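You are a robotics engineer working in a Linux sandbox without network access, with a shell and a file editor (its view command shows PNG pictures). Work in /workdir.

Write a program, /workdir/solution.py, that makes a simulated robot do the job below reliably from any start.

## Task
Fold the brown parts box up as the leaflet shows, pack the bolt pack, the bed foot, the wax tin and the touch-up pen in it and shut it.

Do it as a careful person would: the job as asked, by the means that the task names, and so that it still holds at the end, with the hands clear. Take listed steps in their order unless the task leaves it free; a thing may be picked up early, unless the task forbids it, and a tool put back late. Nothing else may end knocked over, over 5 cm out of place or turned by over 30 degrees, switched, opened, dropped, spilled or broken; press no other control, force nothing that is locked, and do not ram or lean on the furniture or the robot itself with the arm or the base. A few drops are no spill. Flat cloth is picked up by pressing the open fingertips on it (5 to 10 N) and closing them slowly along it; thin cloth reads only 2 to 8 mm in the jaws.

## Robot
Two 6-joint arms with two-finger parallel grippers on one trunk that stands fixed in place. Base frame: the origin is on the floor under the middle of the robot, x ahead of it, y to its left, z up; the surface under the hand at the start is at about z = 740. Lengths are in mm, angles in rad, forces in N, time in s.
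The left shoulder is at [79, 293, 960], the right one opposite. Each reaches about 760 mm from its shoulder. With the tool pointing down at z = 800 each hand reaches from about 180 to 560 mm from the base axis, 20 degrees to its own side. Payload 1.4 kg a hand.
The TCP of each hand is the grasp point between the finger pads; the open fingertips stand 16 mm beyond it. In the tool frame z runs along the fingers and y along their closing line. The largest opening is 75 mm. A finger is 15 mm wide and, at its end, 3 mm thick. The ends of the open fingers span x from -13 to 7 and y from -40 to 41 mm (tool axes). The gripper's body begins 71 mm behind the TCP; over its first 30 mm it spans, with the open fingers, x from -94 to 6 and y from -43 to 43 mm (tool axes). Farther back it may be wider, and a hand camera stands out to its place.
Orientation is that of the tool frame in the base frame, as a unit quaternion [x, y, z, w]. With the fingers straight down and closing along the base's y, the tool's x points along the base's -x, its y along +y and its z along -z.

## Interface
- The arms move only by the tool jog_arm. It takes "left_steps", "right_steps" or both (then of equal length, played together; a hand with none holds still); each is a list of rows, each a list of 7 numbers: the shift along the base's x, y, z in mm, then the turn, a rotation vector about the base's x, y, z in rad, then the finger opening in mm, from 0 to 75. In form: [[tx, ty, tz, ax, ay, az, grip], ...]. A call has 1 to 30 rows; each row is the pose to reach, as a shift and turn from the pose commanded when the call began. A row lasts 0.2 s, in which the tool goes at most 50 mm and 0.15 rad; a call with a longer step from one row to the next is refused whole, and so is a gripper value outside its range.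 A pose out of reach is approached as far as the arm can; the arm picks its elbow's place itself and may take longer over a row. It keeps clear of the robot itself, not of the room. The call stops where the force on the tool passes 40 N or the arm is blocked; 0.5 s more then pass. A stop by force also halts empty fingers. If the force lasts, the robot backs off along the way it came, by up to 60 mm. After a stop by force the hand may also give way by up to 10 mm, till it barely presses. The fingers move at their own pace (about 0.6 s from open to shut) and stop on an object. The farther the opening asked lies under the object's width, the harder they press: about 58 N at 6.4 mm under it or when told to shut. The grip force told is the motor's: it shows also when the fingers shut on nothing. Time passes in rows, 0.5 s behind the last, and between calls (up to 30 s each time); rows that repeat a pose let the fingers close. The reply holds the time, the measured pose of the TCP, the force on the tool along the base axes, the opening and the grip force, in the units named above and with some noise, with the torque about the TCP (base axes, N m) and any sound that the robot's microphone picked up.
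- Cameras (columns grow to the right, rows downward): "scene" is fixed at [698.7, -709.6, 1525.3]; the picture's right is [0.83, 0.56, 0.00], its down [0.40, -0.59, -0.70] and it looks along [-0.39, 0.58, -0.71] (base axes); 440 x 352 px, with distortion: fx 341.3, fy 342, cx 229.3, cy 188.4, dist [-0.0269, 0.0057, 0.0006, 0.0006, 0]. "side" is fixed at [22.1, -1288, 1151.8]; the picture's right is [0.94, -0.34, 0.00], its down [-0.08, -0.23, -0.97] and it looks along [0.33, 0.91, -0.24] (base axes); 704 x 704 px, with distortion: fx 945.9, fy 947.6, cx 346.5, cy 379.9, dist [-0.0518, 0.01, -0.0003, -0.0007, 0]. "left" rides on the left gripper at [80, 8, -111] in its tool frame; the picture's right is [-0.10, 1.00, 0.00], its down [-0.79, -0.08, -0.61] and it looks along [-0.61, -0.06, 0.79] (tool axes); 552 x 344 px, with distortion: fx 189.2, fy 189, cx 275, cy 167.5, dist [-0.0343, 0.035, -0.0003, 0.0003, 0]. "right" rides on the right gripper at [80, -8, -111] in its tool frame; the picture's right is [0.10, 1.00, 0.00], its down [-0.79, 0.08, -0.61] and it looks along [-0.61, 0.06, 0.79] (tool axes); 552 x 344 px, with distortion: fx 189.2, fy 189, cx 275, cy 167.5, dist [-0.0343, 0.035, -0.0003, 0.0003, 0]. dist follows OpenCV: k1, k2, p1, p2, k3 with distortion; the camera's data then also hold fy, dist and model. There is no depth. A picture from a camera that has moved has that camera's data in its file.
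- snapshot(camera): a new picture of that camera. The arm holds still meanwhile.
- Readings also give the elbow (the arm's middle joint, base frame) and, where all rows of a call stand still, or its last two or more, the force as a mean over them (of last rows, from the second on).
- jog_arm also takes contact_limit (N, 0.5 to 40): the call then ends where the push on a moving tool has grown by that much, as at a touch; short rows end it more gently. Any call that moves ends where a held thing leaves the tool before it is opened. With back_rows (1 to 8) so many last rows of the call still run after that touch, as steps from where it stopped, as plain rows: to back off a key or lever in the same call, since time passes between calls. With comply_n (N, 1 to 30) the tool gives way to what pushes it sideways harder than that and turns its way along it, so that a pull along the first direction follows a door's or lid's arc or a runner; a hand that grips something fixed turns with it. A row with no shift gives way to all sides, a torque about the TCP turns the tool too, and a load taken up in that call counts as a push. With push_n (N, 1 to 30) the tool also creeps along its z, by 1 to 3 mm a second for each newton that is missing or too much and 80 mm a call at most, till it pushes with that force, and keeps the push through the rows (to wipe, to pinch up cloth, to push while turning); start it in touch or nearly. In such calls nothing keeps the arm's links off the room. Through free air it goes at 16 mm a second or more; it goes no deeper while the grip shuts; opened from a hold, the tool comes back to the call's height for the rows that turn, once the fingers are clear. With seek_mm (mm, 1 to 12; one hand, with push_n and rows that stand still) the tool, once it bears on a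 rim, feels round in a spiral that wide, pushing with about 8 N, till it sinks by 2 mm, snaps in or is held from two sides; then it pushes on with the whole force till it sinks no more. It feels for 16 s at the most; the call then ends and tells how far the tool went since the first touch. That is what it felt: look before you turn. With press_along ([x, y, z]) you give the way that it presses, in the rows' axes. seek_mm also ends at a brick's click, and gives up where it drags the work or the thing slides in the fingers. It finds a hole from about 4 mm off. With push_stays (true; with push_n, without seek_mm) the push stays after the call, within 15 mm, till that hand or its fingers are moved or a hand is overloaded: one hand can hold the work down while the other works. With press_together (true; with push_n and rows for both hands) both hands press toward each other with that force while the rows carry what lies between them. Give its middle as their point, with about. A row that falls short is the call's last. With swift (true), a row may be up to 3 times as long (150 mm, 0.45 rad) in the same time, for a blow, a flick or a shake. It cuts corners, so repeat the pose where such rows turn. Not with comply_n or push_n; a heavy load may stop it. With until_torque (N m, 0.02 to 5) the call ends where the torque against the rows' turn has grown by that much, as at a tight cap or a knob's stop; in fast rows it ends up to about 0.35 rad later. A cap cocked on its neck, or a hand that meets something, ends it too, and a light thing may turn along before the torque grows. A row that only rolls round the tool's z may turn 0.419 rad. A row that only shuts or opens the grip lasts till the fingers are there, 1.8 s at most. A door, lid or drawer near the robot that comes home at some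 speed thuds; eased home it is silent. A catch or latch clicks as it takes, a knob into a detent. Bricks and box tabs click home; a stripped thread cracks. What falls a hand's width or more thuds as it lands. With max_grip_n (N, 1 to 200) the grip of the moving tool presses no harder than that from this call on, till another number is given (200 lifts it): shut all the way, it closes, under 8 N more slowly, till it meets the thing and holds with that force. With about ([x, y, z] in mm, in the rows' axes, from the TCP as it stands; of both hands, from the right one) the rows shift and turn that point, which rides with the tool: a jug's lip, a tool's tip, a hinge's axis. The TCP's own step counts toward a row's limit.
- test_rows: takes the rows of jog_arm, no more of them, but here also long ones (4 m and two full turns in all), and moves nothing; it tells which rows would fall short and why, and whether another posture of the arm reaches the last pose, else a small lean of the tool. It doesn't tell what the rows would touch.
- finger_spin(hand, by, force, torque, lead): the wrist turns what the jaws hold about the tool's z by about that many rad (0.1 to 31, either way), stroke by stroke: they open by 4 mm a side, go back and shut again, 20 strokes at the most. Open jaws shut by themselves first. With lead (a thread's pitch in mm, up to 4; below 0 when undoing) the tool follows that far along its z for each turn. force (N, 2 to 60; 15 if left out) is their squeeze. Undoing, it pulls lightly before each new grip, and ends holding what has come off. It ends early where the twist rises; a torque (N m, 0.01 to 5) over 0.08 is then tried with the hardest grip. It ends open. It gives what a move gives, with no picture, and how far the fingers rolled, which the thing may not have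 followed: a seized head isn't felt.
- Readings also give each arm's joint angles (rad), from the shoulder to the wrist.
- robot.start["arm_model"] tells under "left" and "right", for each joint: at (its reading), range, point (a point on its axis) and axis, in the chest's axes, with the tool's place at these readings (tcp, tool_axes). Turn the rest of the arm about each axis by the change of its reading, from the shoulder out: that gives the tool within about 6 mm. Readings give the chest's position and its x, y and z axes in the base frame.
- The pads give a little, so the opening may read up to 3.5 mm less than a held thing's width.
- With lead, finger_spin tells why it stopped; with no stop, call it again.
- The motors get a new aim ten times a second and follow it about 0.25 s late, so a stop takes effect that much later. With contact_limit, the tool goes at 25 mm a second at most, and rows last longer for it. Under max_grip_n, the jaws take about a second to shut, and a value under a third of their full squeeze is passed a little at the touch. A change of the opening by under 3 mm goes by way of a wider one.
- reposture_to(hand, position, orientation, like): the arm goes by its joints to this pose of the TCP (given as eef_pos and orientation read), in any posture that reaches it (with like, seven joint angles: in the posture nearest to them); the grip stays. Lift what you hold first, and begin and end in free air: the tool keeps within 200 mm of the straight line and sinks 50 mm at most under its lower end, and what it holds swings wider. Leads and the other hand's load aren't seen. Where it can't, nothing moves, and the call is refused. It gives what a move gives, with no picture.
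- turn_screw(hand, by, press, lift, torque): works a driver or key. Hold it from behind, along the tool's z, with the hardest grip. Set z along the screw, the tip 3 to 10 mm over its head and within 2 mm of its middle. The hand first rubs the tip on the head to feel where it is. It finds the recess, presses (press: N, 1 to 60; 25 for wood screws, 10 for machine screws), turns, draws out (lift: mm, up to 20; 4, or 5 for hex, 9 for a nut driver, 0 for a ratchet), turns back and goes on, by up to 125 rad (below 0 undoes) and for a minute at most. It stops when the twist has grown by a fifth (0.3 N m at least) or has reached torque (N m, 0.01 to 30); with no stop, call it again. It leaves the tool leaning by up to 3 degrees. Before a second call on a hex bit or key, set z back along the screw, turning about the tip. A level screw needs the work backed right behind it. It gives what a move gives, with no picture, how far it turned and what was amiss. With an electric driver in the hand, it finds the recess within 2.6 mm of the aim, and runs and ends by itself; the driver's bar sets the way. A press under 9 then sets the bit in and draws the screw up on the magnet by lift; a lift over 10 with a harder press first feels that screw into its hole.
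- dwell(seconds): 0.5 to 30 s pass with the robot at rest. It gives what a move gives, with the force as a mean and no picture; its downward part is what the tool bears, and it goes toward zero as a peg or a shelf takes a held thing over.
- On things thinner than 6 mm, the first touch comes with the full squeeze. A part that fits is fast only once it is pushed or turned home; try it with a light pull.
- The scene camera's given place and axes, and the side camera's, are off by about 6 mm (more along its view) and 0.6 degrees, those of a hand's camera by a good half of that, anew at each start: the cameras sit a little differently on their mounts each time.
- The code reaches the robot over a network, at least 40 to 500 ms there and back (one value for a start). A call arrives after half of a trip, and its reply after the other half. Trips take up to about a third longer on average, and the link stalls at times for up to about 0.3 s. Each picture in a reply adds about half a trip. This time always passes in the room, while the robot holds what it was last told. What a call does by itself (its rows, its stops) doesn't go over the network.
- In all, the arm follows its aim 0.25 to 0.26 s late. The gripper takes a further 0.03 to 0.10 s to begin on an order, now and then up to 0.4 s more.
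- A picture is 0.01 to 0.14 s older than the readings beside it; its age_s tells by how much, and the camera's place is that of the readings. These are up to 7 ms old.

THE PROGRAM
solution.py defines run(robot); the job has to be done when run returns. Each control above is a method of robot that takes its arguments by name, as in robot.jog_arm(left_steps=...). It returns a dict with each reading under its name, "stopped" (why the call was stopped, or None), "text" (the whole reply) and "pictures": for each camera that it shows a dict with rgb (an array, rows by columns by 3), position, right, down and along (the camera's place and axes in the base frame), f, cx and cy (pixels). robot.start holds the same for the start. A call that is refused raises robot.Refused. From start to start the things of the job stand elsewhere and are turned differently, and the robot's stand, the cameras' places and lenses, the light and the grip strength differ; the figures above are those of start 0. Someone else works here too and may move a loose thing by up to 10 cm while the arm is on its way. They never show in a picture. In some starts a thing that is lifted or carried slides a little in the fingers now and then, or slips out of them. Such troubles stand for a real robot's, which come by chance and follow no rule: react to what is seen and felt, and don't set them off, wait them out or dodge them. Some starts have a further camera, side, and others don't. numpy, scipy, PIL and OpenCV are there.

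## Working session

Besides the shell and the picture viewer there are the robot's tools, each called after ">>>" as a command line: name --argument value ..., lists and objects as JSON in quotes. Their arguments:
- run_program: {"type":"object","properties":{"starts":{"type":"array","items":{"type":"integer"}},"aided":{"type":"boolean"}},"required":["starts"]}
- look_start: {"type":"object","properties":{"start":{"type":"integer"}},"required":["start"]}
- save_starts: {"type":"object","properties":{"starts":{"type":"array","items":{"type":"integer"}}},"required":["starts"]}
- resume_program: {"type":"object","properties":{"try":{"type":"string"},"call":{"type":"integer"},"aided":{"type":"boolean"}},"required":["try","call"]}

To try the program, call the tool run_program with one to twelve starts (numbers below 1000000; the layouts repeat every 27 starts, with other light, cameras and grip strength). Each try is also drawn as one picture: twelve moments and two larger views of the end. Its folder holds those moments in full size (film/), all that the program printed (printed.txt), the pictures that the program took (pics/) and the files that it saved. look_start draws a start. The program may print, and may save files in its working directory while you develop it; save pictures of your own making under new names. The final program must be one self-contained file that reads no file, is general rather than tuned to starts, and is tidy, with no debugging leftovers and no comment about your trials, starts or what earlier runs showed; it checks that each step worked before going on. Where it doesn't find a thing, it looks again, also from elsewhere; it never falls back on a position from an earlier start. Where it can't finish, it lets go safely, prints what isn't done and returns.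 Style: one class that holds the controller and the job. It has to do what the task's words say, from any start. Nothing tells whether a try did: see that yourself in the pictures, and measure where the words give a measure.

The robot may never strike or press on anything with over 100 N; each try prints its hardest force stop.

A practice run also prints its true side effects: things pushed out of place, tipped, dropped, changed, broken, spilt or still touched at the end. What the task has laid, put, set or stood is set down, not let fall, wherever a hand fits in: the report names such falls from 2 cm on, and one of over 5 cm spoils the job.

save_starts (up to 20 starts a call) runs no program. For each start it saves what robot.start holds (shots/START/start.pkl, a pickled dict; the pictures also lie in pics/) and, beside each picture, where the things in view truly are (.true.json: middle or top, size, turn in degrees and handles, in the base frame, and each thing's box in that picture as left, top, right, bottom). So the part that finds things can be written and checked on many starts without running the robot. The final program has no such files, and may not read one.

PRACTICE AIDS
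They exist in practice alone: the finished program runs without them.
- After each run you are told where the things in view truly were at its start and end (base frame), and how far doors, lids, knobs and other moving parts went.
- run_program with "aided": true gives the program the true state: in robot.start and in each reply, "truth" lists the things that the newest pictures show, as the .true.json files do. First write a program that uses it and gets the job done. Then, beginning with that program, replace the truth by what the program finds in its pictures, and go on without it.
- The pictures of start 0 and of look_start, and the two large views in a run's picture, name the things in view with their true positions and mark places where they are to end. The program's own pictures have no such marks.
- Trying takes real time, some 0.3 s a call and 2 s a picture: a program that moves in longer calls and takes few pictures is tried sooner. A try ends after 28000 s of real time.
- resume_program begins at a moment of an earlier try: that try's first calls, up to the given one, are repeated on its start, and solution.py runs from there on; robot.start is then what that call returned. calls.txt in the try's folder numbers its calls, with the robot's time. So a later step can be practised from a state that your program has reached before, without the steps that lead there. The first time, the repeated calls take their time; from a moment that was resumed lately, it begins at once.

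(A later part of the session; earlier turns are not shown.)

```bash
cd /workdir; for s in 256 236; do echo "#### $s"; ls runs/087_start$s | head -20 | tr '\n' ' '; grep -A70 "== shutting" runs/087_start$s/log.txt | cut -c1-260 | head -70; done
```

```text
#### 256
calls.txt film film.png log.pkl log.txt mark_0.pkl mark_1020.pkl mark_1056.pkl mark_111.pkl mark_125.pkl mark_143.pkl mark_160.pkl mark_176.pkl mark_207.pkl mark_223.pkl mark_239.pkl mark_256.pkl mark_26.pkl mark_290.pkl mark_308.pkl == shutting the lid #0 M896 t=1405 real=2516 cpu=117
stance left 13 z 0.1,-0.9,-0.5 cam -0.6,-0.4,0.7
con r 0.90 -2,1,1
917 half r tip -46,-90,23 g 8.7/51 | dB 6,-1,0,0 flap=86 lid=34
924 obs 0.86 box 393,-30,5 mv 2,-12,1 err 6,1,0,0 top=88(79) lid=42(40)
932 obs 0.47 box 393,-30,5 mv 0,0,0 err 24,-62,0,4 top=88(79) lid=65(40)
938 tuck ready 65.5 lag 6.0 r tip 0,-111,101 g 0.0/39 | dB 24,-63,0,4 lid=40 w+=84
940 tuck pushed 66.5 r tip 0,-79,105 g 0.0/39 | dB 25,-67,0,4 
945 obs 0.34 box 393,-30,5 mv 0,0,0 err 28,-75,0,5 top=88(79) inner=92(100) lid=69(40) w+=89(81)
946 tuck down 69.0 False r tip 0,-75,75 g 0.0/40 | dB 28,-75,0,5 be-=93 w+=81
955 obs 0.43 box 393,-30,5 mv 0,0,0 err 28,-76,0,5 top=88(79) inner=92(100) back=90(83) lid=74(27)
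961 tuck ready 74.0 lag -4.0 r tip 1,-112,74 g 0.0/40 | dB 28,-76,0,5 back=83 be-=90 lid=27
963 tuck pushed 75.0 r tip -2,-74,78 g 0.0/40 | dB 28,-77,0,5 back=87
968 obs 0.39 box 393,-30,5 mv 0,0,0 err 28,-77,0,5 top=88(79) inner=92(100) lid=79(40) w+=89(81)
969 tuck down 79.0 True r tip 1,-73,79 g 0.0/40 | dB 28,-77,0,5 back=90 lid=40
973 pressed r tip -7,-157,104 g 0.0/39 | dB 34,-92,0,7 lid=22
982 obs 0.45 box 393,-30,5 mv 0,0,0 err 38,-100,0,9 top=88(79) inner=92(100) back=89(44) lid=90(20) w+=89(81)
988 obs 0.46 box 393,-30,5 mv 0,0,0 err 38,-100,0,9 top=88(79) back=89(44) lid=90(20) w+=89(81)
988 obs 0.90 box 425,-131,14 mv 0,-1,1 err 6,1,0,0 top=88(79) back=51(44) lid=9(20)
988 obs 0.47 box 393,-30,5 mv 0,0,0 err 38,-100,0,9 top=88(79) back=41(44) lid=-2(20) flap=78(87)
988 obs 0.90 box 425,-132,14 mv -5,3,1 err 6,2,0,0 top=88(79) back=49(44) lid=11(20)
988 obs 0.48 box 393,-30,5 mv 0,0,0 err 38,-100,0,9 top=88(79) back=35(44) lid=15(20) w+=89(81)
988 obs 0.90 box 425,-132,14 mv -5,3,1 err 6,2,0,0 top=88(79) back=50(44) lid=10(20)
988 obs 0.46 box 393,-30,5 mv 0,0,0 err 38,-100,0,9 top=88(79) back=35(44) lid=45(20) w+=89(81)
988 obs 0.90 box 425,-132,14 mv -5,3,1 err 6,2,0,0 top=88(79) back=49(44) lid=11(20)
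988 obs 0.47 box 393,-30,5 mv 0,0,0 err 38,-100,0,9 top=88(79) back=60(44) lid=50(20) w+=89(81)
988 obs 0.90 box 425,-131,14 mv 0,-1,-3 err 6,1,0,0 top=88(79) back=49(44) lid=11(20)
== shutting the lid #1 M984 t=1548 real=2774 cpu=157
stance left 14 z 0.1,-0.9,-0.5 cam -0.8,-0.4,0.4
con r 0.90 -1,-1,4
1006 half r tip -45,-91,23 g 8.6/51 | dB 6,3,0,0 lid=36
stance right 1 z 0.6,0.4,-0.7 cam -0.3,0.9,0.3
1012 guide in r tip -85,9,131 g 0.1/39 | dB 8,2,0,0 w-=96
1014 guide down r tip -78,-11,110 g 0.1/39 | dB 22,-11,0,6 lid=40 w-=94
1019 obs 0.86 box 440,-143,20 mv 15,-11,5 err 7,0,-1,0 top=88(79) lid=40(40) w+=87(80)
shutting the lid: the lid has caught on something
1024 obs 0.90 box 440,-145,20 mv 0,-2,1 err 6,1,-1,0 top=88(79) inner=92(100) back=48(43) lid=12(20)
== shutting the lid #2 M1020 t=1632 real=2881 cpu=164
stance left 13 z 0.1,-1.0,-0.3 cam -1.0,-0.2,0.2
con r 0.89 -2,1,5
1042 half r tip -44,-91,24 g 8.7/51 | dB 6,0,-1,0 inner=101 lid=35 w-=88
stance right 6 z 0.6,0.6,-0.6 cam -0.3,0.8,0.5
1048 guide in r tip -85,8,134 g 0.0/40 | dB 11,1,-1,-1 w-=94
1050 guide down r tip -80,-12,110 g 0.0/39 | dB 24,-14,-1,0 lid=40 w-=91
1055 obs 0.88 box 456,-159,21 mv 16,-14,0 err 8,0,-1,0 top=88(79) lid=40(40) w+=87(80)
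shutting the lid: the lid has caught on something
1060 obs 0.91 box 457,-162,22 mv 0,-3,1 err 7,2,-1,-1 top=88(79) inner=92(100) back=49(43) lid=13(20)
== shutting the lid #3 M1056 t=1687 real=2971 cpu=170
stance left 12 z 0.2,-0.9,-0.2 cam -0.9,-0.3,0.3
con r 0.89 -2,-1,5
1080 half r tip -44,-91,23 g 8.5/51 | dB 6,2,-1,-1 lid=37 w-=88
stance right 7 z 0.7,0.3,-0.6 cam -0.4,0.9,0.0
1086 guide in r tip -82,8,134 g 0.1/39 | dB 13,4,-1,-1 w-=93
1088 guide down r tip -75,-13,115 g 0.1/39 | dB 29,-12,-1,2 lid=40 w-=91
1093 obs 0.89 box 481,-175,24 mv 24,-13,2 err 5,1,-1,0 top=88(79) lid=38(40) w+=93(80)
shutting the lid: the lid has caught on something
1098 obs 0.90 box 478,-178,25 mv -3,-3,1 err 7,3,-1,-1 top=88(79) inner=92(100) back=48(43) lid=16(19)
GAVE UP Unfinished('shutting the lid')
#### 236
calls.txt film film.png log.pkl log.txt mark_0.pkl mark_103.pkl mark_138.pkl mark_153.pkl mark_168.pkl mark_184.pkl mark_216.pkl mark_234.pkl mark_26.pkl mark_277.pkl mark_337.pkl mark_355.pkl mark_391.pkl mark_407.pkl mark_450.pkl == shutting the lid #0 M822 t=1332 real=2510 cpu=111
stance left 12 z 0.2,-0.9,-0.4 cam -0.7,-0.4,0.5
con r 0.89 0,0,0
841 half r tip -44,-91,26 g 8.7/51 | dB -1,-1,0,0 back=90 lid=34
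848 obs 0.85 box 390,-23,3 mv 0,-2,-1 err 0,1,0,0 top=88(82) lid=48(48)
856 obs 0.75 box 389,-24,4 mv 0,-1,0 err -1,1,0,0 top=88(82) w-=81(88)
860 tuck ready 72.0 lag -3.5 r tip 0,-112,82 g 0.0/34 | dB -1,1,0,0 lid=74
862 tuck pushed 73.5 r tip -1,-85,83 g 0.0/35 | dB 0,0,0,0 back=88 lid=78
867 obs 0.82 box 390,-22,4 mv 0,2,1 err 0,-1,0,0 top=88(82) w-=81(88)
868 tuck down 74.5 False r tip -2,-85,81 g 0.0/34 | dB 0,-1,0,0 back=86 flap=82 lid=80
877 obs 0.80 box 392,-31,4 mv 2,-10,0 err 0,-1,0,0 top=88(82) flap=77(70) w-=79(88)
881 tuck ready 69.5 lag -4.0 r tip 0,-111,91 g 0.0/34 | dB 1,-1,0,0 flap=70 lid=76
883 tuck pushed 72.0 r tip -2,-82,90 g 0.0/35 | dB 1,-1,0,0 flap=82 lid=79
888 obs 0.78 box 394,-29,5 mv 3,2,1 err 0,-1,0,0 top=88(82) w-=80(88)
889 tuck down 74.0 False r tip -3,-83,84 g 0.0/34 | dB 0,-1,0,0 
898 obs 0.64 box 396,-37,5 mv 2,-7,0 err 0,-1,0,0 top=88(82) w-=80(88)
902 tuck ready 71.0 lag -4.0 r tip 0,-113,86 g 0.0/35 | dB 0,-1,0,0 back=90 flap=76
904 tuck pushed 72.0 r tip -3,-74,90 g 0.0/35 | dB 1,6,0,0 back=86 flap=75 lid=81
909 obs 0.80 box 397,-30,6 mv 1,7,0 err 0,-1,0,0 top=88(82) w-=79(88)
910 tuck down 75.5 False r tip -5,-80,87 g 0.0/35 | dB 0,-1,0,0 
914 pressed r tip -8,-158,104 g 0.0/35 | dB 4,-9,0,0 back=90 flap=10 lid=88
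923 obs 0.79 box 401,-39,6 mv 3,-9,0 err 0,0,0,0 top=88(82) back=87(86) lid=81(82) flap=89(32) w-=80(88)
== shutting the lid #1 M919 t=1477 real=2758 cpu=120
stance left 15 z 0.1,-0.9,-0.5 cam -1.0,-0.2,0.1
929 obs 0.73 box 401,-41,6 mv 1,-2,0 err 0,2,0,0 top=88(82) lid=80(82) flap=90(32) w-=81(88)
937 obs 0.64 box 402,-41,6 mv 1,0,0 err -1,2,0,0 top=88(82) lid=73(82) flap=89(32) w-=81(88)
941 tuck ready 72.5 lag -4.0 r tip 0,-112,83 g 0.0/40 | dB -1,2,0,0 back=86 flap=32 lid=82
943 tuck pushed 72.5 r tip 0,-80,83 g 0.0/40 | dB -1,6,0,0 flap=62
948 obs 0.66 box 402,-36,6 mv 0,5,0 err -2,2,0,0 top=88(82) flap=90(42)
949 tuck down 82.5 True r tip -1,-84,66 g 0.0/40 | dB -2,2,0,0 back=90 flap=42 lid=86
953 pressed r tip -8,-159,103 g 0.0/39 | dB -1,1,0,0 flap=10 lid=88
961 obs 0.86 box 401,-35,7 mv -1,1,0 err 0,0,0,0 top=88(82) back=84(82) lid=58(60) flap=91(32) be+=79(90) be-=79(89)
== shutting the lid #2 M957 t=1568 real=2880 cpu=126
stance left 15 z 0.1,-0.9,-0.5 cam -1.0,-0.2,0.1
967 obs 0.82 box 402,-35,7 mv 0,0,0 err -1,0,0,0 top=88(82) lid=58(60) flap=91(32) be+=72(90) be-=76(89) w-=79(88)
975 obs 0.66 box 402,-35,6 mv 1,-1,0 err -1,0,0,0 top=88(82) lid=71(79) flap=92(32) be+=75(90) w+=73(88) be-=81(89) w-=80(88)
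979 tuck ready 71.5 lag -3.0 r tip 0,-113,84 g 0.0/39 | dB -1,0,0,0 back=86 flap=37 lid=79
981 tuck pushed 73.0 r tip 0,-82,85 g 0.0/39 | dB -1,3,0,0 flap=60 lid=81
986 obs 0.66 box 402,-32,7 mv 0,3,0 err -1,1,0,0 top=88(82) flap=92(39) w+=76(88) be-=80(90)
987 tuck down 83.0 True r tip 0,-82,66 g 0.0/38 | dB -1,1,0,0 back=90 flap=39 lid=87
991 pressed r tip -9,-158,102 g 0.0/39 | dB -1,0,0,0 flap=10 lid=88
999 obs 0.86 box 401,-31,7 mv -1,1,0 err -1,-1,0,0 top=88(82) back=84(82) lid=58(60) flap=92(32) be+=78(90) w+=80(88) be-=76(89)
== shutting the lid #3 M995 t=1660 real=3011 cpu=132
stance left 15 z 0.1,-0.9,-0.5 cam -1.0,-0.2,0.1
1005 obs 0.82 box 402,-31,7 mv 0,0,0 err -1,-1,0,0 top=88(82) lid=58(60) flap=92(32) be+=76(90) w+=82(88) be-=78(89) w-=80(88)
1013 obs 0.67 box 402,-32,7 mv 0,-1,0 err -1,0,0,0 top=88(82) lid=71(80) flap=91(32) be+=79(90) w+=72(88) be-=81(89) w-=81(88)
1019 tuck ready 72.0 lag -3.0 r tip -1,-112,82 g 0.0/38 | dB -1,0,0,0 back=86 flap=39 lid=80
1021 tuck pushed 73.5 r tip -1,-81,83 g 0.0/38 | dB -2,5,0,0 flap=58 lid=82
1026 obs 0.63 box 401,-28,7 mv -1,4,0 err -1,2,0,0 top=88(82) flap=91(39) w+=75(88) be-=82(90)
1027 tuck down 83.0 True r tip -1,-83,67 g 0.0/38 | dB -1,2,0,0 back=90 flap=39 lid=86
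1031 pressed r tip -8,-158,102 g 0.0/38 | dB -1,1,0,0 flap=9 lid=88
1039 obs 0.86 box 401,-27,7 mv 0,1,0 err -1,0,0,0 top=88(82) back=84(82) lid=58(60) flap=91(32) be+=80(90) w+=81(88) be-=79(89)
GAVE UP Unfinished('shutting the lid')
```

```bash
cd /workdir; for s in 258 235 238 247 250 243; do echo "#### $s"; grep -A70 "== shutting" runs/087_start$s/log.txt | cut -c1-200 | head -24; done; for s in 248 260; do echo "#### $s"; grep -A70 "== shutting" runs/087_start$s/log.txt | cut -c1-200 | head -8; done
```

```text
#### 258
== shutting the lid #0 M940 t=1420 real=2695 cpu=136
stance left 12 z 0.2,-0.9,-0.4 cam -0.7,-0.4,0.5
con r 0.91 0,1,2
962 half r tip -46,-91,25 g 8.8/51 | dB -4,-2,0,0 flap=85 lid=33 w+=87
969 obs 0.89 box 392,-17,1 mv 0,-1,-1 err -3,-1,0,0 top=88(81) lid=46(47)
977 obs 0.86 box 392,-18,2 mv 0,0,0 err -4,-1,-1,0 top=88(81) inner=92(98) be+=78(90)
981 tuck ready 72.5 lag -3.5 r tip -1,-112,82 g 0.3/39 | dB -4,-1,-1,0 lid=72 w-=88
983 tuck pushed 75.0 r tip -2,-82,80 g 0.3/40 | dB -4,-1,-1,1 flap=113 lid=75
988 obs 0.82 box 392,-19,2 mv 0,-1,0 err -4,-1,-1,0 top=88(81) inner=92(98) flap=87(123) w-=81(88)
989 tuck down 81.5 True r tip -2,-82,60 g 0.3/39 | dB -4,-1,-1,0 flap=123 lid=82
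993 pressed r tip -8,-158,105 g 0.3/39 | dB -4,-3,-1,0 flap=89 lid=92
1002 obs 0.86 box 392,-19,2 mv 0,0,0 err -3,-2,-1,0 top=88(81) inner=92(98) back=91(90) lid=88(92) be-=83(90) w-=81(88)
== END #0 M998 t=1538 real=2875 cpu=143
#### 235
== shutting the lid #0 M814 t=1386 real=2531 cpu=111
stance left 12 z 0.2,-0.9,-0.4 cam -0.7,-0.4,0.5
con r 0.91 0,0,4
834 half r tip -45,-89,25 g 8.5/58 | dB 2,2,-1,-1 flap=85 lid=36
841 obs 0.90 box 390,-20,2 mv 0,1,-1 err 2,1,-1,0 top=88(79) lid=51(50)
849 obs 0.86 box 390,-19,2 mv 0,1,0 err 2,-1,-1,0 top=88(79) inner=92(100)
854 tuck ready 73.0 lag -4.0 r tip 0,-112,80 g 0.0/41 | dB 2,-1,-1,0 lid=73 w-=87
856 tuck pushed 73.5 r tip -1,-81,78 g 0.0/41 | dB 2,-1,-1,0 back=89 flap=115 lid=75
861 obs 0.79 box 390,-19,2 mv 0,0,0 err 2,0,-1,0 top=88(79) inner=92(100) flap=86(124)
862 tuck down 81.0 True r tip 0,-82,60 g 0.0/41 | dB 2,0,-1,0 flap=124 lid=81
866 pressed r tip -9,-157,104 g 0.0/41 | dB 2,-1,-1,0 back=90 flap=89 lid=92
875 obs 0.86 box 390,-19,2 mv 0,0,0 err 2,-1,-1,0 top=88(79) inner=92(100) back=91(90) lid=88(92) w-=70(88)
== END #0 M871 t=1509 real=2732 cpu=119
#### 238
== shutting the lid #0 M831 t=1428 real=2549 cpu=119
stance left 13 z 0.1,-0.9,-0.5 cam -0.6,-0.4,0.7
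con r 0.91 0,1,3
851 half r tip -44,-90,26 g 8.4/60 | dB 2,0,0,-1 flap=85 lid=34
858 obs 0.89 box 390,-19,3 mv 1,0,-1 err 1,0,0,0 top=88(82) lid=48(48) be-=97(90)
866 obs 0.80 box 390,-19,3 mv 0,0,0 err 2,0,0,0 top=88(82) be-=97(90)
870 tuck ready 72.5 lag -3.5 r tip 0,-112,83 g 0.0/46 | dB 2,-1,0,0 lid=73 w-=88
872 tuck pushed 73.5 r tip -1,-82,81 g 0.0/46 | dB 2,-1,0,0 back=87 flap=105 lid=78
877 obs 0.78 box 390,-18,4 mv 0,1,0 err 2,-1,0,0 top=88(82) flap=86(114) be-=97(89)
878 tuck down 81.5 True r tip 0,-84,60 g 0.0/46 | dB 2,-1,0,0 flap=114 lid=86
882 pressed r tip -7,-158,103 g 0.0/46 | dB 2,-1,0,0 back=90 flap=89 lid=92
891 obs 0.87 box 390,-18,4 mv 0,0,0 err 1,-1,0,0 top=88(82) back=91(90) lid=88(92) w-=81(88)
== END #0 M887 t=1549 real=2730 cpu=125
#### 247
== shutting the lid #0 M868 t=1432 real=2571 cpu=137
stance left 12 z 0.2,-0.9,-0.4 cam -0.7,-0.4,0.5
con r 0.91 -2,-1,4
890 half r tip -47,-90,24 g 8.6/56 | dB -1,1,0,-1 flap=85 lid=37
897 obs 0.91 box 389,-16,2 mv 0,2,0 err -2,-1,0,-1 top=88(80) lid=52(50)
905 obs 0.75 box 390,-16,2 mv 1,0,0 err -2,-2,0,0 top=88(80) inner=92(99) w-=81(88)
909 tuck ready 72.5 lag -3.5 r tip 0,-112,82 g 0.0/43 | dB -2,-2,0,0 lid=74 top=80
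911 tuck pushed 74.0 r tip -2,-82,80 g 0.0/43 | dB -3,-1,0,0 back=86 be+=90 flap=98 lid=80
916 obs 0.88 box 390,-14,2 mv 0,3,0 err -2,-2,0,0 top=88(80) inner=92(99) flap=87(111)
917 tuck down 82.0 True r tip -2,-84,60 g 0.0/43 | dB -2,-2,0,0 flap=111 lid=86
921 pressed r tip -9,-159,102 g 0.0/43 | dB -2,-3,0,0 back=90 flap=89 lid=92
930 obs 0.82 box 389,-15,3 mv -1,-2,0 err -1,-1,0,-1 top=88(80) inner=92(99) back=91(90) lid=87(92) w+=77(88) be-=83(91) w-=79(88)
== END #0 M926 t=1549 real=2729 cpu=143
#### 250
== shutting the lid #0 M833 t=1634 real=2690 cpu=104
stance left 12 z 0.1,-1.0,-0.3 cam -1.0,-0.1,-0.2
con r 0.93 0,1,1
852 half r tip -46,-90,25 g 8.5/52 | dB 3,2,0,0 flap=88 lid=35
859 obs 0.87 box 415,-18,3 mv 1,0,-1 err 2,2,0,1 top=88(82) lid=50(48)
867 obs 0.76 box 415,-20,2 mv 0,-2,0 err 2,4,0,1 top=88(82)
872 tuck ready 73.0 lag -4.0 r tip 1,-112,79 g 0.0/40 | dB 2,4,0,1 lid=75
874 tuck pushed 74.0 r tip -2,-82,80 g 0.0/40 | dB 2,3,0,1 flap=105 lid=76
879 obs 0.69 box 413,-14,2 mv -2,6,-1 err 4,-2,0,2 top=88(82) flap=91(113)
880 tuck down 82.5 True r tip 2,-87,62 g 0.0/40 | dB 4,-2,0,2 back=87 flap=113 lid=87
884 pressed r tip -7,-157,103 g 0.0/40 | dB 4,-2,0,2 back=90 be-=92 flap=89 lid=92
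892 obs 0.83 box 415,-17,4 mv 2,-3,2 err 2,0,0,0 top=88(82) back=91(90) lid=88(92) w-=82(88)
== END #0 M888 t=1765 real=2867 cpu=111
#### 243
== shutting the lid #0 M726 t=1269 real=2357 cpu=96
stance left 13 z 0.1,-0.9,-0.5 cam -0.6,-0.4,0.7
con r 0.93 0,1,1
745 half r tip -45,-90,26 g 8.7/58 | dB 0,0,0,0 flap=86 lid=34 w+=88
752 obs 0.80 box 392,-22,4 mv 2,-9,0 err 0,0,0,0 top=88(80) lid=42(41)
760 obs 0.41 box 392,-22,4 mv 0,0,0 err 17,-58,0,3 top=88(80) lid=62(41)
764 tuck ready 61.5 lag 6.0 r tip 0,-112,114 g 0.2/44 | dB 17,-59,0,3 lid=41 w-=76
766 tuck pushed 62.5 r tip -2,-81,111 g 0.2/44 | dB 19,-64,0,3 flap=91
771 obs 0.35 box 392,-22,4 mv 0,0,0 err 22,-72,0,3 top=88(80) inner=92(99) lid=65(41)
772 tuck down 65.0 False r tip -1,-77,75 g 0.2/44 | dB 22,-72,0,3 be-=92 flap=87
781 obs 0.47 box 392,-22,4 mv 0,0,0 err 23,-75,0,3 top=88(80) inner=92(99) lid=73(28)
785 tuck ready 73.0 lag -4.0 r tip 1,-112,80 g 0.2/44 | dB 23,-75,0,3 back=84 be-=90 lid=28
787 tuck pushed 74.5 r tip -3,-75,83 g 0.2/44 | dB 23,-77,0,4 back=88
792 obs 0.32 box 392,-22,4 mv 0,0,0 err 23,-77,0,4 top=88(80) inner=92(99) lid=78(40)
793 tuck down 78.0 True r tip -2,-73,82 g 0.2/45 | dB 24,-77,0,4 back=90 lid=40
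797 pressed r tip -8,-159,102 g 0.2/45 | dB 30,-92,0,5 
806 obs 0.47 box 392,-22,4 mv 0,0,0 err 33,-95,0,5 top=88(80) inner=92(99) back=89 lid=90(20)
812 obs 0.46 box 392,-22,4 mv 0,0,0 err 33,-95,0,5 top=88(80) inner=92(99) back=89 lid=90(20)
812 obs 0.86 box 425,-117,9 mv 0,-2,2 err 0,0,0,-1 top=88(80) inner=92(99) back=50 lid=12(20)
812 obs 0.47 box 392,-22,4 mv 0,0,0 err 33,-95,0,5 top=88(80) inner=92(99) back=42 lid=-4(20) w-=83(75)
812 obs 0.85 box 425,-117,9 mv 0,3,5 err -1,0,0,0 top=88(80) inner=92(99) back=48 lid=18(20) w+=94(87) w-=87(75)
812 obs 0.49 box 392,-22,4 mv 0,0,0 err 33,-95,0,5 top=88(80) inner=92(99) back=35 lid=15(20)
812 obs 0.86 box 425,-117,9 mv -5,3,2 err -1,0,0,-1 top=88(80) inner=92(99) back=49 lid=15(20)
812 obs 0.48 box 392,-22,4 mv 0,0,0 err 33,-95,0,5 top=88(80) inner=92(99) back=35 lid=45(20)
#### 248
== shutting the lid #0 M809 t=1273 real=2315 cpu=108
stance left 13 z 0.1,-0.9,-0.5 cam -0.6,-0.4,0.7
con r 0.92 -2,0,4
830 half r tip -47,-91,24 g 8.7/56 | dB 9,-3,0,-1 flap=88 lid=33 w+=87
837 obs 0.87 box 393,-33,5 mv 2,-11,0 err 9,-2,0,0 top=88(81) lid=42(40)
845 obs 0.50 box 393,-33,5 mv 0,0,0 err 24,-61,0,4 top=88(81) lid=65(41)
849 tuck ready 65.0 lag 6.0 r tip 0,-112,104 g 0.0/43 | dB 24,-61,0,4 lid=41 w-=77
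851 tuck pushed 68.0 r tip -2,-80,104 g 0.0/43 | dB 27,-71,0,5 flap=90
#### 260
== shutting the lid #0 M800 t=1462 real=2530 cpu=129
stance left 13 z 0.1,-0.9,-0.5 cam -0.6,-0.4,0.7
con r 0.93 -2,2,2
820 half r tip -46,-90,24 g 8.6/55 | dB -3,-1,1,0 flap=88 lid=32 w+=88
827 obs 0.93 box 394,-27,5 mv 0,-11,1 err -1,2,0,0 top=88(79) lid=42(41) be-=96(90)
835 obs 0.42 box 394,-27,5 mv 0,0,0 err 17,-62,0,4 top=88(79) lid=65(41) be-=96(90)
839 tuck ready 65.0 lag 6.0 r tip 0,-112,102 g 0.2/42 | dB 17,-62,0,4 lid=41 w-=76
841 tuck pushed 66.0 r tip -4,-81,103 g 0.2/42 | dB 18,-66,0,5 flap=89
```

```bash
cd /workdir; cat src/s1_find.py
```

```text
    # Finding things

    @property
    def front_hand(self):
        """The hand on the side of the box's front wall."""
        return HANDS[int(np.linalg.det(self.box) > 0)]

    @property
    def lid_hand(self):
        return other_hand(self.front_hand)

    def search_box(self, views, guess, turns):
        """Match the box's outline, turned from a guess by these angles, with what is card-coloured on the table."""
        cell = 5
        grid, scores = table_grid(cell), 0
        for view in views:
            warmth, seen = seen_at(view, view.traits[..., 0] - (view.white[0] - view.white[2]), grid)
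            votes, matches = seen * np.where(warmth > 0.28, 1.0, -1.0), []
            for turn in turns:
                shape, maps = np.zeros((165, 165), np.uint8), self.maps(about(guess[:3, 3], Z, turn) @ guess)
                for name, (_, _, _, outline) in PANELS.items():
                    ways = apply(maps[name], np.c_[outline, 0 * outline[:, 0]]) - view.pose[:3, 3]
                    shadow = view.pose[:3, 3] + ways * (TABLE - view.pose[2, 3]) / np.minimum(ways[:, 2:], -20)
                    corners = (shadow - guess[:3, 3])[:, 1::-1] / cell + 82
                    cv2.fillConvexPoly(shape, (16 * corners).astype(np.int32), 1, shift=4)
                pattern = 2.0 * shape - cv2.dilate(shape, np.ones((11, 11), np.uint8))
                matches.append(cv2.filter2D(votes.astype(np.float32), -1, pattern, borderType=cv2.BORDER_CONSTANT))
            scores = scores + np.array(matches)
        turn, *place = np.unravel_index(scores.argmax(), scores.shape)
        return frame(rot(Z, turns[turn]) @ guess[:3, :3], grid[tuple(place)])

    def gaze(self, h, lean, camera, target, distance=170):
        """A pose to look at a place on the table from; y counts towards the hand's own side."""
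        own = (1, 1 if h == "left" else -1, 1)
        return tool(np.multiply([*lean, -1], own), np.multiply([*camera, 0], own),
                    np.multiply([*target, TABLE], own), (-10, 0, distance))

    def rest(self, h, clear_of=(), only_if_needed=False, via=None):
        """Take a hand to a place from which it overlooks the box, clear of some poses of the other hand."""
        o, maps = other_hand(h), self.box is not None and self.maps()
        other = np.vstack([self.arm[o].balls(T, 75) for T in (self.at(o), *clear_of)])
        if only_if_needed and self.room(h, self.at(h), self.opening(h), maps, other + (0, 0, 0, 22)) > 0:
            return
        places = [self.gaze(h, *place) for place in (
            ((0.15, -0.5), (-1, 1), (400, 130), 250), ((0.15, -0.5), (-1, 0), (400, 130), 250),
            ((0.1, -0.4), (-1, 0.3), (340, 200), 250), ((0.3, -0.3), (-1, 0), (340, 230), 290),
            ((0.1, -0.4), (-1, 0), (340, 260), 230), ((0.2, -0.1), (-1, 0), (290, 300), 270),
            ((0.1, -0.1), (-1, -0.3), (250, 350), 200), ((0.6, -0.2), (-1, 0), (430, 250), 380))]
        rooms = [min(self.room(h, T, 75, maps, other), 25) for T in places]
        for index in np.argsort(np.negative(rooms), kind="stable")[:3]:
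            for opening in (75, self.grip[h]):
                with suppress(Cramped):
                    self.travel(h, places[index], opening, via)
                    return opening == 75 or self.fingers(h, 75)
        if gap(self.arm[h].balls(self.at(h), self.opening(h)), other) < 35:
            raise Cramped(f"the {h} hand found no place to wait")

    def rest_both(self):
        for h in sorted(HANDS, key=lambda h: abs(self.at(h)[1, 3])):
            with suppress(Failed):
                self.rest(h)

    def survey(self):
        """Find everything, and learn from pictures of the blank how far the arms and cameras are off."""
        views = self.look(*self.fixed, *HANDS)
        self.find_bounds(views)
        self.rest_both()
        for h in HANDS:
            for pose in (((0, -0.8), (0, 1), (380, -20)), ((0.6, -0.6), (0.5, 1), (500, 20)),
                         ((0.1, -0.1), (-1, 0.3), (370, 110)), ((0.7, -0.2), (-1, -0.6), (460, 90))):
                with suppress(Cramped):
                    self.travel(h, self.gaze(h, *pose))
                views += self.look(h)
            self.rest(h)
        views += self.look(*self.fixed, *HANDS)
        self.find_bounds(views)
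        box = self.search_box(views, frame(p=TABLE * Z), range(0, 360, 4))
        self.box = box if box[0, 0] > 0 else box * (-1, 1, 1, 1)
        self.fit(views, learn=True)
        self.find_bounds(views)
        self.leaflet = find_leaflet(views)
        for name in SHAPES:
            T, _ = best_sighting(views, name)
            if T is not None:
                self.items[name] = T

    def find_bounds(self, views):
        for camera in {view.camera for view in views}:
            self.white[camera] = table_colour([view for view in views if view.camera == camera])
        for view in views:
            view.white = self.white[view.camera]
        self.edge, self.wall = table_bounds(views)

    def agreement(self, views, **angles):
        """How many more of the box's edge points are found than missed, if its creases stand at these angles."""
        maps, total = self.maps(**angles), 0
        for view in views:
            index, flat, _, _, weight = card_edges(view, view.pose, maps, np.full(len(RIM), 4))
            rays = placed(maps, RIM_PANEL[index], flat) - view.pose[:3, 3]
            apart = np.linalg.norm(np.cross(rays[:, None], unit(rays)), axis=2)
            total += np.sum(weight / np.maximum(1 - apart / 9, 0).sum(1))  # points in line with the eye count as one
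        return total

    def looseness(self, names=()):
        """How far each crease that can still move may be off; the named ones have just been worked on."""
        loose = {name: 1 if name in LINKED["back"] else 4 for name, angle in self.angles.items() if abs(angle) > 3}
        loose.update(dict.fromkeys(names, 12))
        return {name: spread for name, spread in loose.items() if not (self.locked and name in TRAY)}

    def update(self, views, names=(), lift=0):
        """Fit the box to pictures, trying all angles for the named creases. Gives the share of its edges found."""
        before = self.box, self.angles
        share, changed = self.fit(views, lift=lift, **self.looseness(names)), False
        for name in names:
            shapes = [{name: angle} for angle in range(-16, 121, 8)]
            if name == "front" and self.angles["top"] > 20:
                shapes += CURLS
            if name == "back":
                shapes += [{"back": back, "lid": lid} for back, lid in product(range(34, 91, 10), range(6, 90, 10))]
            shape = max(shapes, key=lambda shape: self.agreement(views, **shape))
            if self.agreement(views, **shape) > self.agreement(views) + 6:
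                self.angles.update(shape)
                changed = True
        if changed:
            share = self.fit(views, lift=lift, **self.looseness(names))
        if share < 0.6 or min(self.angles.values()) < -35:
            self.box, self.angles = before
            return min(share, 0.5)
        return share

    def glance(self, *names, lift=0):
        return self.update(self.look(*self.fixed, *HANDS), names, lift)

    def observe(self, *names):
        """Look at the box afresh; the named creases may have moved by much. If it is not there, search for it."""
        box, angles = self.box, self.angles
        if self.glance(*names) < 0.7:
            self.let_go()
            self.rest_both()
            views, found = self.look(*self.fixed, *HANDS), []
            leaning = [dict(angles, back=back, lid=lid) for back, lid in ((35, 15), (35, 45), (60, 50))]
            for shape in [angles, self.seen] + leaning * ("lid" in names):
                self.angles = dict(shape)
                for guess in (box, self.search_box(views, box, range(-60, 61, 4))):
                    with self.supposing(guess):
                        found.append((self.update(views, names), self.box, self.angles))
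            _, self.box, self.angles = max(found, key=lambda state: state[0])
        self.seen = dict(self.angles)

    def confirm(self, h):
        """Just before a hand touches the box, see that it is still there, and trim the hand's aim by what is seen."""
        views, box, ahead = self.look(h), self.box, (0, 0, 60)
        with self.supposing(box):
            share = self.fit(views, 5, 1, 2, **self.looseness())
            miss = apply(box @ inv(self.box) @ views[0].pose @ inv(self.mount[h]), ahead) - apply(self.at(h), ahead)
        self.pr('con',h[0],f'{share:.2f}',fmt(miss))
        if share > 0.6 and np.linalg.norm(miss) < 14:
            self.trim[h] = self.trim.get(h, 0) + np.r_[miss, 0, 0, 0]
        elif self.glance() < 0.6 or np.linalg.norm(twist_to(self.at(h), self.box @ inv(box) @ self.at(h))) > 6:
            raise Failed("the box is no longer where it was")

    def near_box(self, T):
        return (abs(apply(inv(self.box), T[:3, 3])[:2]) < (90, 95)).all()

    def sight(self, name, views):
        """Note where an item is, if these pictures show it. Gives how well it was seen."""
        T, weight = best_sighting(views, name, TABLE, self.items.get(name))
        if T is not None and self.near_box(T):
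            T, weight = best_sighting(views, name, TABLE + 3, T)
        if T is not None:
            self.items[name] = T
        return weight

    def find_item(self, name):
        """Look for an item, first from where the hands are and then all over the table."""
        if self.sight(name, self.look(*self.fixed, *HANDS)):
            return
        left_first = name in self.items and self.items[name][1, 3] > 0
        for h in HANDS[::1 if left_first else -1]:
            for place in (((0.1, 0), (-0.3, -1), (400, 300), 190), ((0.8, 0), (0, -1), (620, 280), 220),
                          ((0.5, -0.4), (0, 1), (520, 60), 240), ((0, -0.2), (-1, 0), (330, 60), 240)):
                try:
                    self.approach(h, self.gaze(h, *place), 75)
                except Failed:
                    continue
                if self.sight(name, self.look(h, *self.fixed)):
                    return
            self.rest(h)
        self.items.pop(name, None)
        raise Failed(f"the {name} is nowhere to be seen")

    def approach(self, h, goal, opening, then=()):
        """Take a hand to a pose, once the other hand is out of the way of that and of the poses that follow."""
        self.rest(other_hand(h), [goal, *then], only_if_needed=True)
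        try:
            self.travel(h, goal, opening)
        except Cramped:
            self.rest(h)
            self.fingers(h, opening)
            self.travel(h, goal, opening)
```

```bash
cd /workdir; for s in 256 236 247; do echo "#### $s"; sed -n '/== folding the wing+/,/== raising the back/p' runs/087_start$s/log.txt | grep -v "^stance\|^con" | cut -c1-170 | head -44; done
```

```text
#### 256
== folding the wing+ #0 M569 t=889 real=1590 cpu=62
bend wing+ ('left', -1, 30, -12) -50 58 tilt 45 ('right', 1, 0, 0) 0
589 obs 0.82 box 363,-165,-1 mv -6,-4,-9,-1,1,0 err 4,0,1,0 top=88(80) inner=92(100)
609 obs 0.86 box 388,-169,-1 mv -7,-3,-1 err 5,1,-1,0 top=88(80) inner=92(99) w+=90(88)
== folding the wing- #0 M605 t=954 real=1714 cpu=65
bend wing- ('left', -1, -15, 40) -55 49 tilt 35 ('right', 1, -30, 20) 0
623 obs 0.82 box 404,-172,-1 mv 1,-3,-1,-1,-1,0 err 6,0,1,0 top=88(80) inner=92(100)
645 obs 0.91 box 391,-173,-1 mv 2,-1,0 err 6,0,0,0 top=88(80) inner=92(99) w-=83(82)
== sharpening the wing- #0 M641 t=1024 real=1829 cpu=67
sharpen wing- ('left', -1, -15, 40) 0 36
661 sharp l tip -48,282,12 g 30.9/0 | dB 6,0,0,0 inner=99 top=80 w+=88 w-=147
667 obs 0.90 box 390,-172,-1 mv 0,0,0 err 6,0,0,0 top=88(80) inner=92(99) w-=89(88)
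== folding the flap #0 M663 t=1065 real=1891 cpu=69
bend flap ('left', -1, 15, 0) -55 53 tilt 25 ('right', 1, 0, 20) 0
683 obs 0.71 box 392,-187,-1 mv 2,-6,-2,-3,1,1 err 5,2,0,0 top=88(80) inner=92(100)
701 obs 0.94 box 393,-167,-2 mv 1,12,-1 err 6,2,0,0 top=88(80) inner=92(99) flap=87(87)
== sliding the box #0 M697 t=1132 real=2014 cpu=72
718 obs 0.91 box 391,-36,2 mv 6,-11,2 err 6,-1,1,0 top=88(80) inner=92(99)
== raising the back wall #0 M714 t=1154 real=2052 cpu=73
#### 236
== folding the wing+ #0 M470 t=793 real=1513 cpu=54
bend wing+ ('left', -1, 30, -12) -50 58 tilt 45 ('right', 1, 0, 0) 0
486 obs 0.72 box 361,-170,-0 mv -7,-6,-5,0,1,0 err -1,0,1,0 top=88(81) inner=92(100)
504 obs 0.87 box 392,-173,-1 mv -4,-3,-1 err -2,0,-1,0 top=88(81) inner=92(98) w+=89(88)
== folding the wing- #0 M500 t=854 real=1625 cpu=57
bend wing- ('left', -1, -15, 40) -55 49 tilt 35 ('right', 1, -30, 20) 0
515 obs 0.78 box 407,-176,-1 mv 0,-3,-2,0,-1,0 err 0,-1,1,0 top=88(82) inner=92(99)
536 obs 0.87 box 396,-177,-1 mv 3,-1,0 err 1,0,0,0 top=88(81) w-=84(82)
== sharpening the wing- #0 M532 t=919 real=1747 cpu=60
sharpen wing- ('left', -1, -15, 40) 0 36
551 sharp l tip -48,282,13 g 30.4/0 | dB 0,0,0,0 inner=98 top=81 w+=87 w-=148
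557 obs 0.87 box 396,-177,-1 mv 0,0,0 err 0,-1,0,0 top=88(81) w-=90(88)
== folding the flap #0 M553 t=960 real=1815 cpu=62
bend flap ('left', -1, 15, 0) -55 53 tilt 25 ('right', 1, 0, 20) 0
570 obs 0.64 box 400,-187,-1 mv 5,-2,-2,-1,0,-1 err -3,-2,4,1 back=0(-9) w-=95(88)
576 obs 0.66 box 400,-187,-2 mv 0,0,0 err -3,-1,4,1 w-=96(88)
folding the flap: the fingers missed the flap
589 obs 0.90 box 398,-180,-1 mv 2,-3,0 err 0,0,1,0 flap=-2(0)
== folding the flap #1 M585 t=1000 real=1889 cpu=65
bend flap ('left', -1, 30, 0) -55 53 tilt 25 ('right', 1, 0, 0) 0
600 obs 0.76 box 401,-195,-1 mv 3,-7,-4,-6,-2,0 err -4,-1,2,0
620 obs 0.91 box 406,-183,-0 mv 5,4,0 err -1,1,0,0 flap=87(87)
== sliding the box #0 M616 t=1056 real=1987 cpu=67
637 obs 0.89 box 390,-37,1 mv 5,-12,1 err 0,-1,0,0
== raising the back wall #0 M633 t=1077 real=2029 cpu=68
#### 247
== folding the wing+ #0 M538 t=885 real=1599 cpu=60
bend wing+ ('left', -1, 30, -12) -50 58 tilt 45 ('right', 1, 0, 0) 0
554 obs 0.82 box 361,-167,-1 mv -8,-4,-5,-1,1,0 err -2,-3,2,0 top=88(82) inner=92(99)
575 obs 0.88 box 384,-167,-2 mv -7,-1,-1 err -2,-2,0,0 top=88(82) w+=87(88)
== folding the wing- #0 M571 t=952 real=1723 cpu=63
bend wing- ('left', -1, -15, 40) -55 49 tilt 35 ('right', 1, -30, 20) 0
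587 obs 0.84 box 400,-170,-2 mv -1,-3,-1,0,0,0 err -1,-3,0,0 inner=92(98)
605 obs 0.94 box 385,-171,-1 mv 0,-1,0 err -2,-3,0,0 top=88(82) w-=85(82)
== sharpening the wing- #0 M601 t=1020 real=1836 cpu=66
sharpen wing- ('left', 1, -30, 12) 0 36
620 sharp l tip -46,255,16 g 30.7/0 | dB -2,-4,1,0 top=82 w+=87 w-=146
626 obs 0.91 box 384,-172,-1 mv 0,-1,0 err -2,-4,0,0 top=88(82) w-=90(88)
== folding the flap #0 M622 t=1071 real=1920 cpu=68
bend flap ('left', -1, 15, 0) -55 53 tilt 25 ('right', 1, 0, 20) 0
638 obs 0.75 box 382,-183,-2 mv -2,-3,-4,-3,0,0 err -1,-6,3,0 top=88(82) inner=92(99)
659 obs 0.92 box 389,-162,-1 mv 7,14,1 err -2,-2,1,0 top=88(82) flap=86(86) w-=65(88)
== sliding the box #0 M655 t=1131 real=2030 cpu=70
676 obs 0.91 box 388,-35,1 mv 3,-10,1 err 0,-5,0,0 top=88(82) w-=72(87)
== raising the back wall #0 M672 t=1150 real=2066 cpu=71
```

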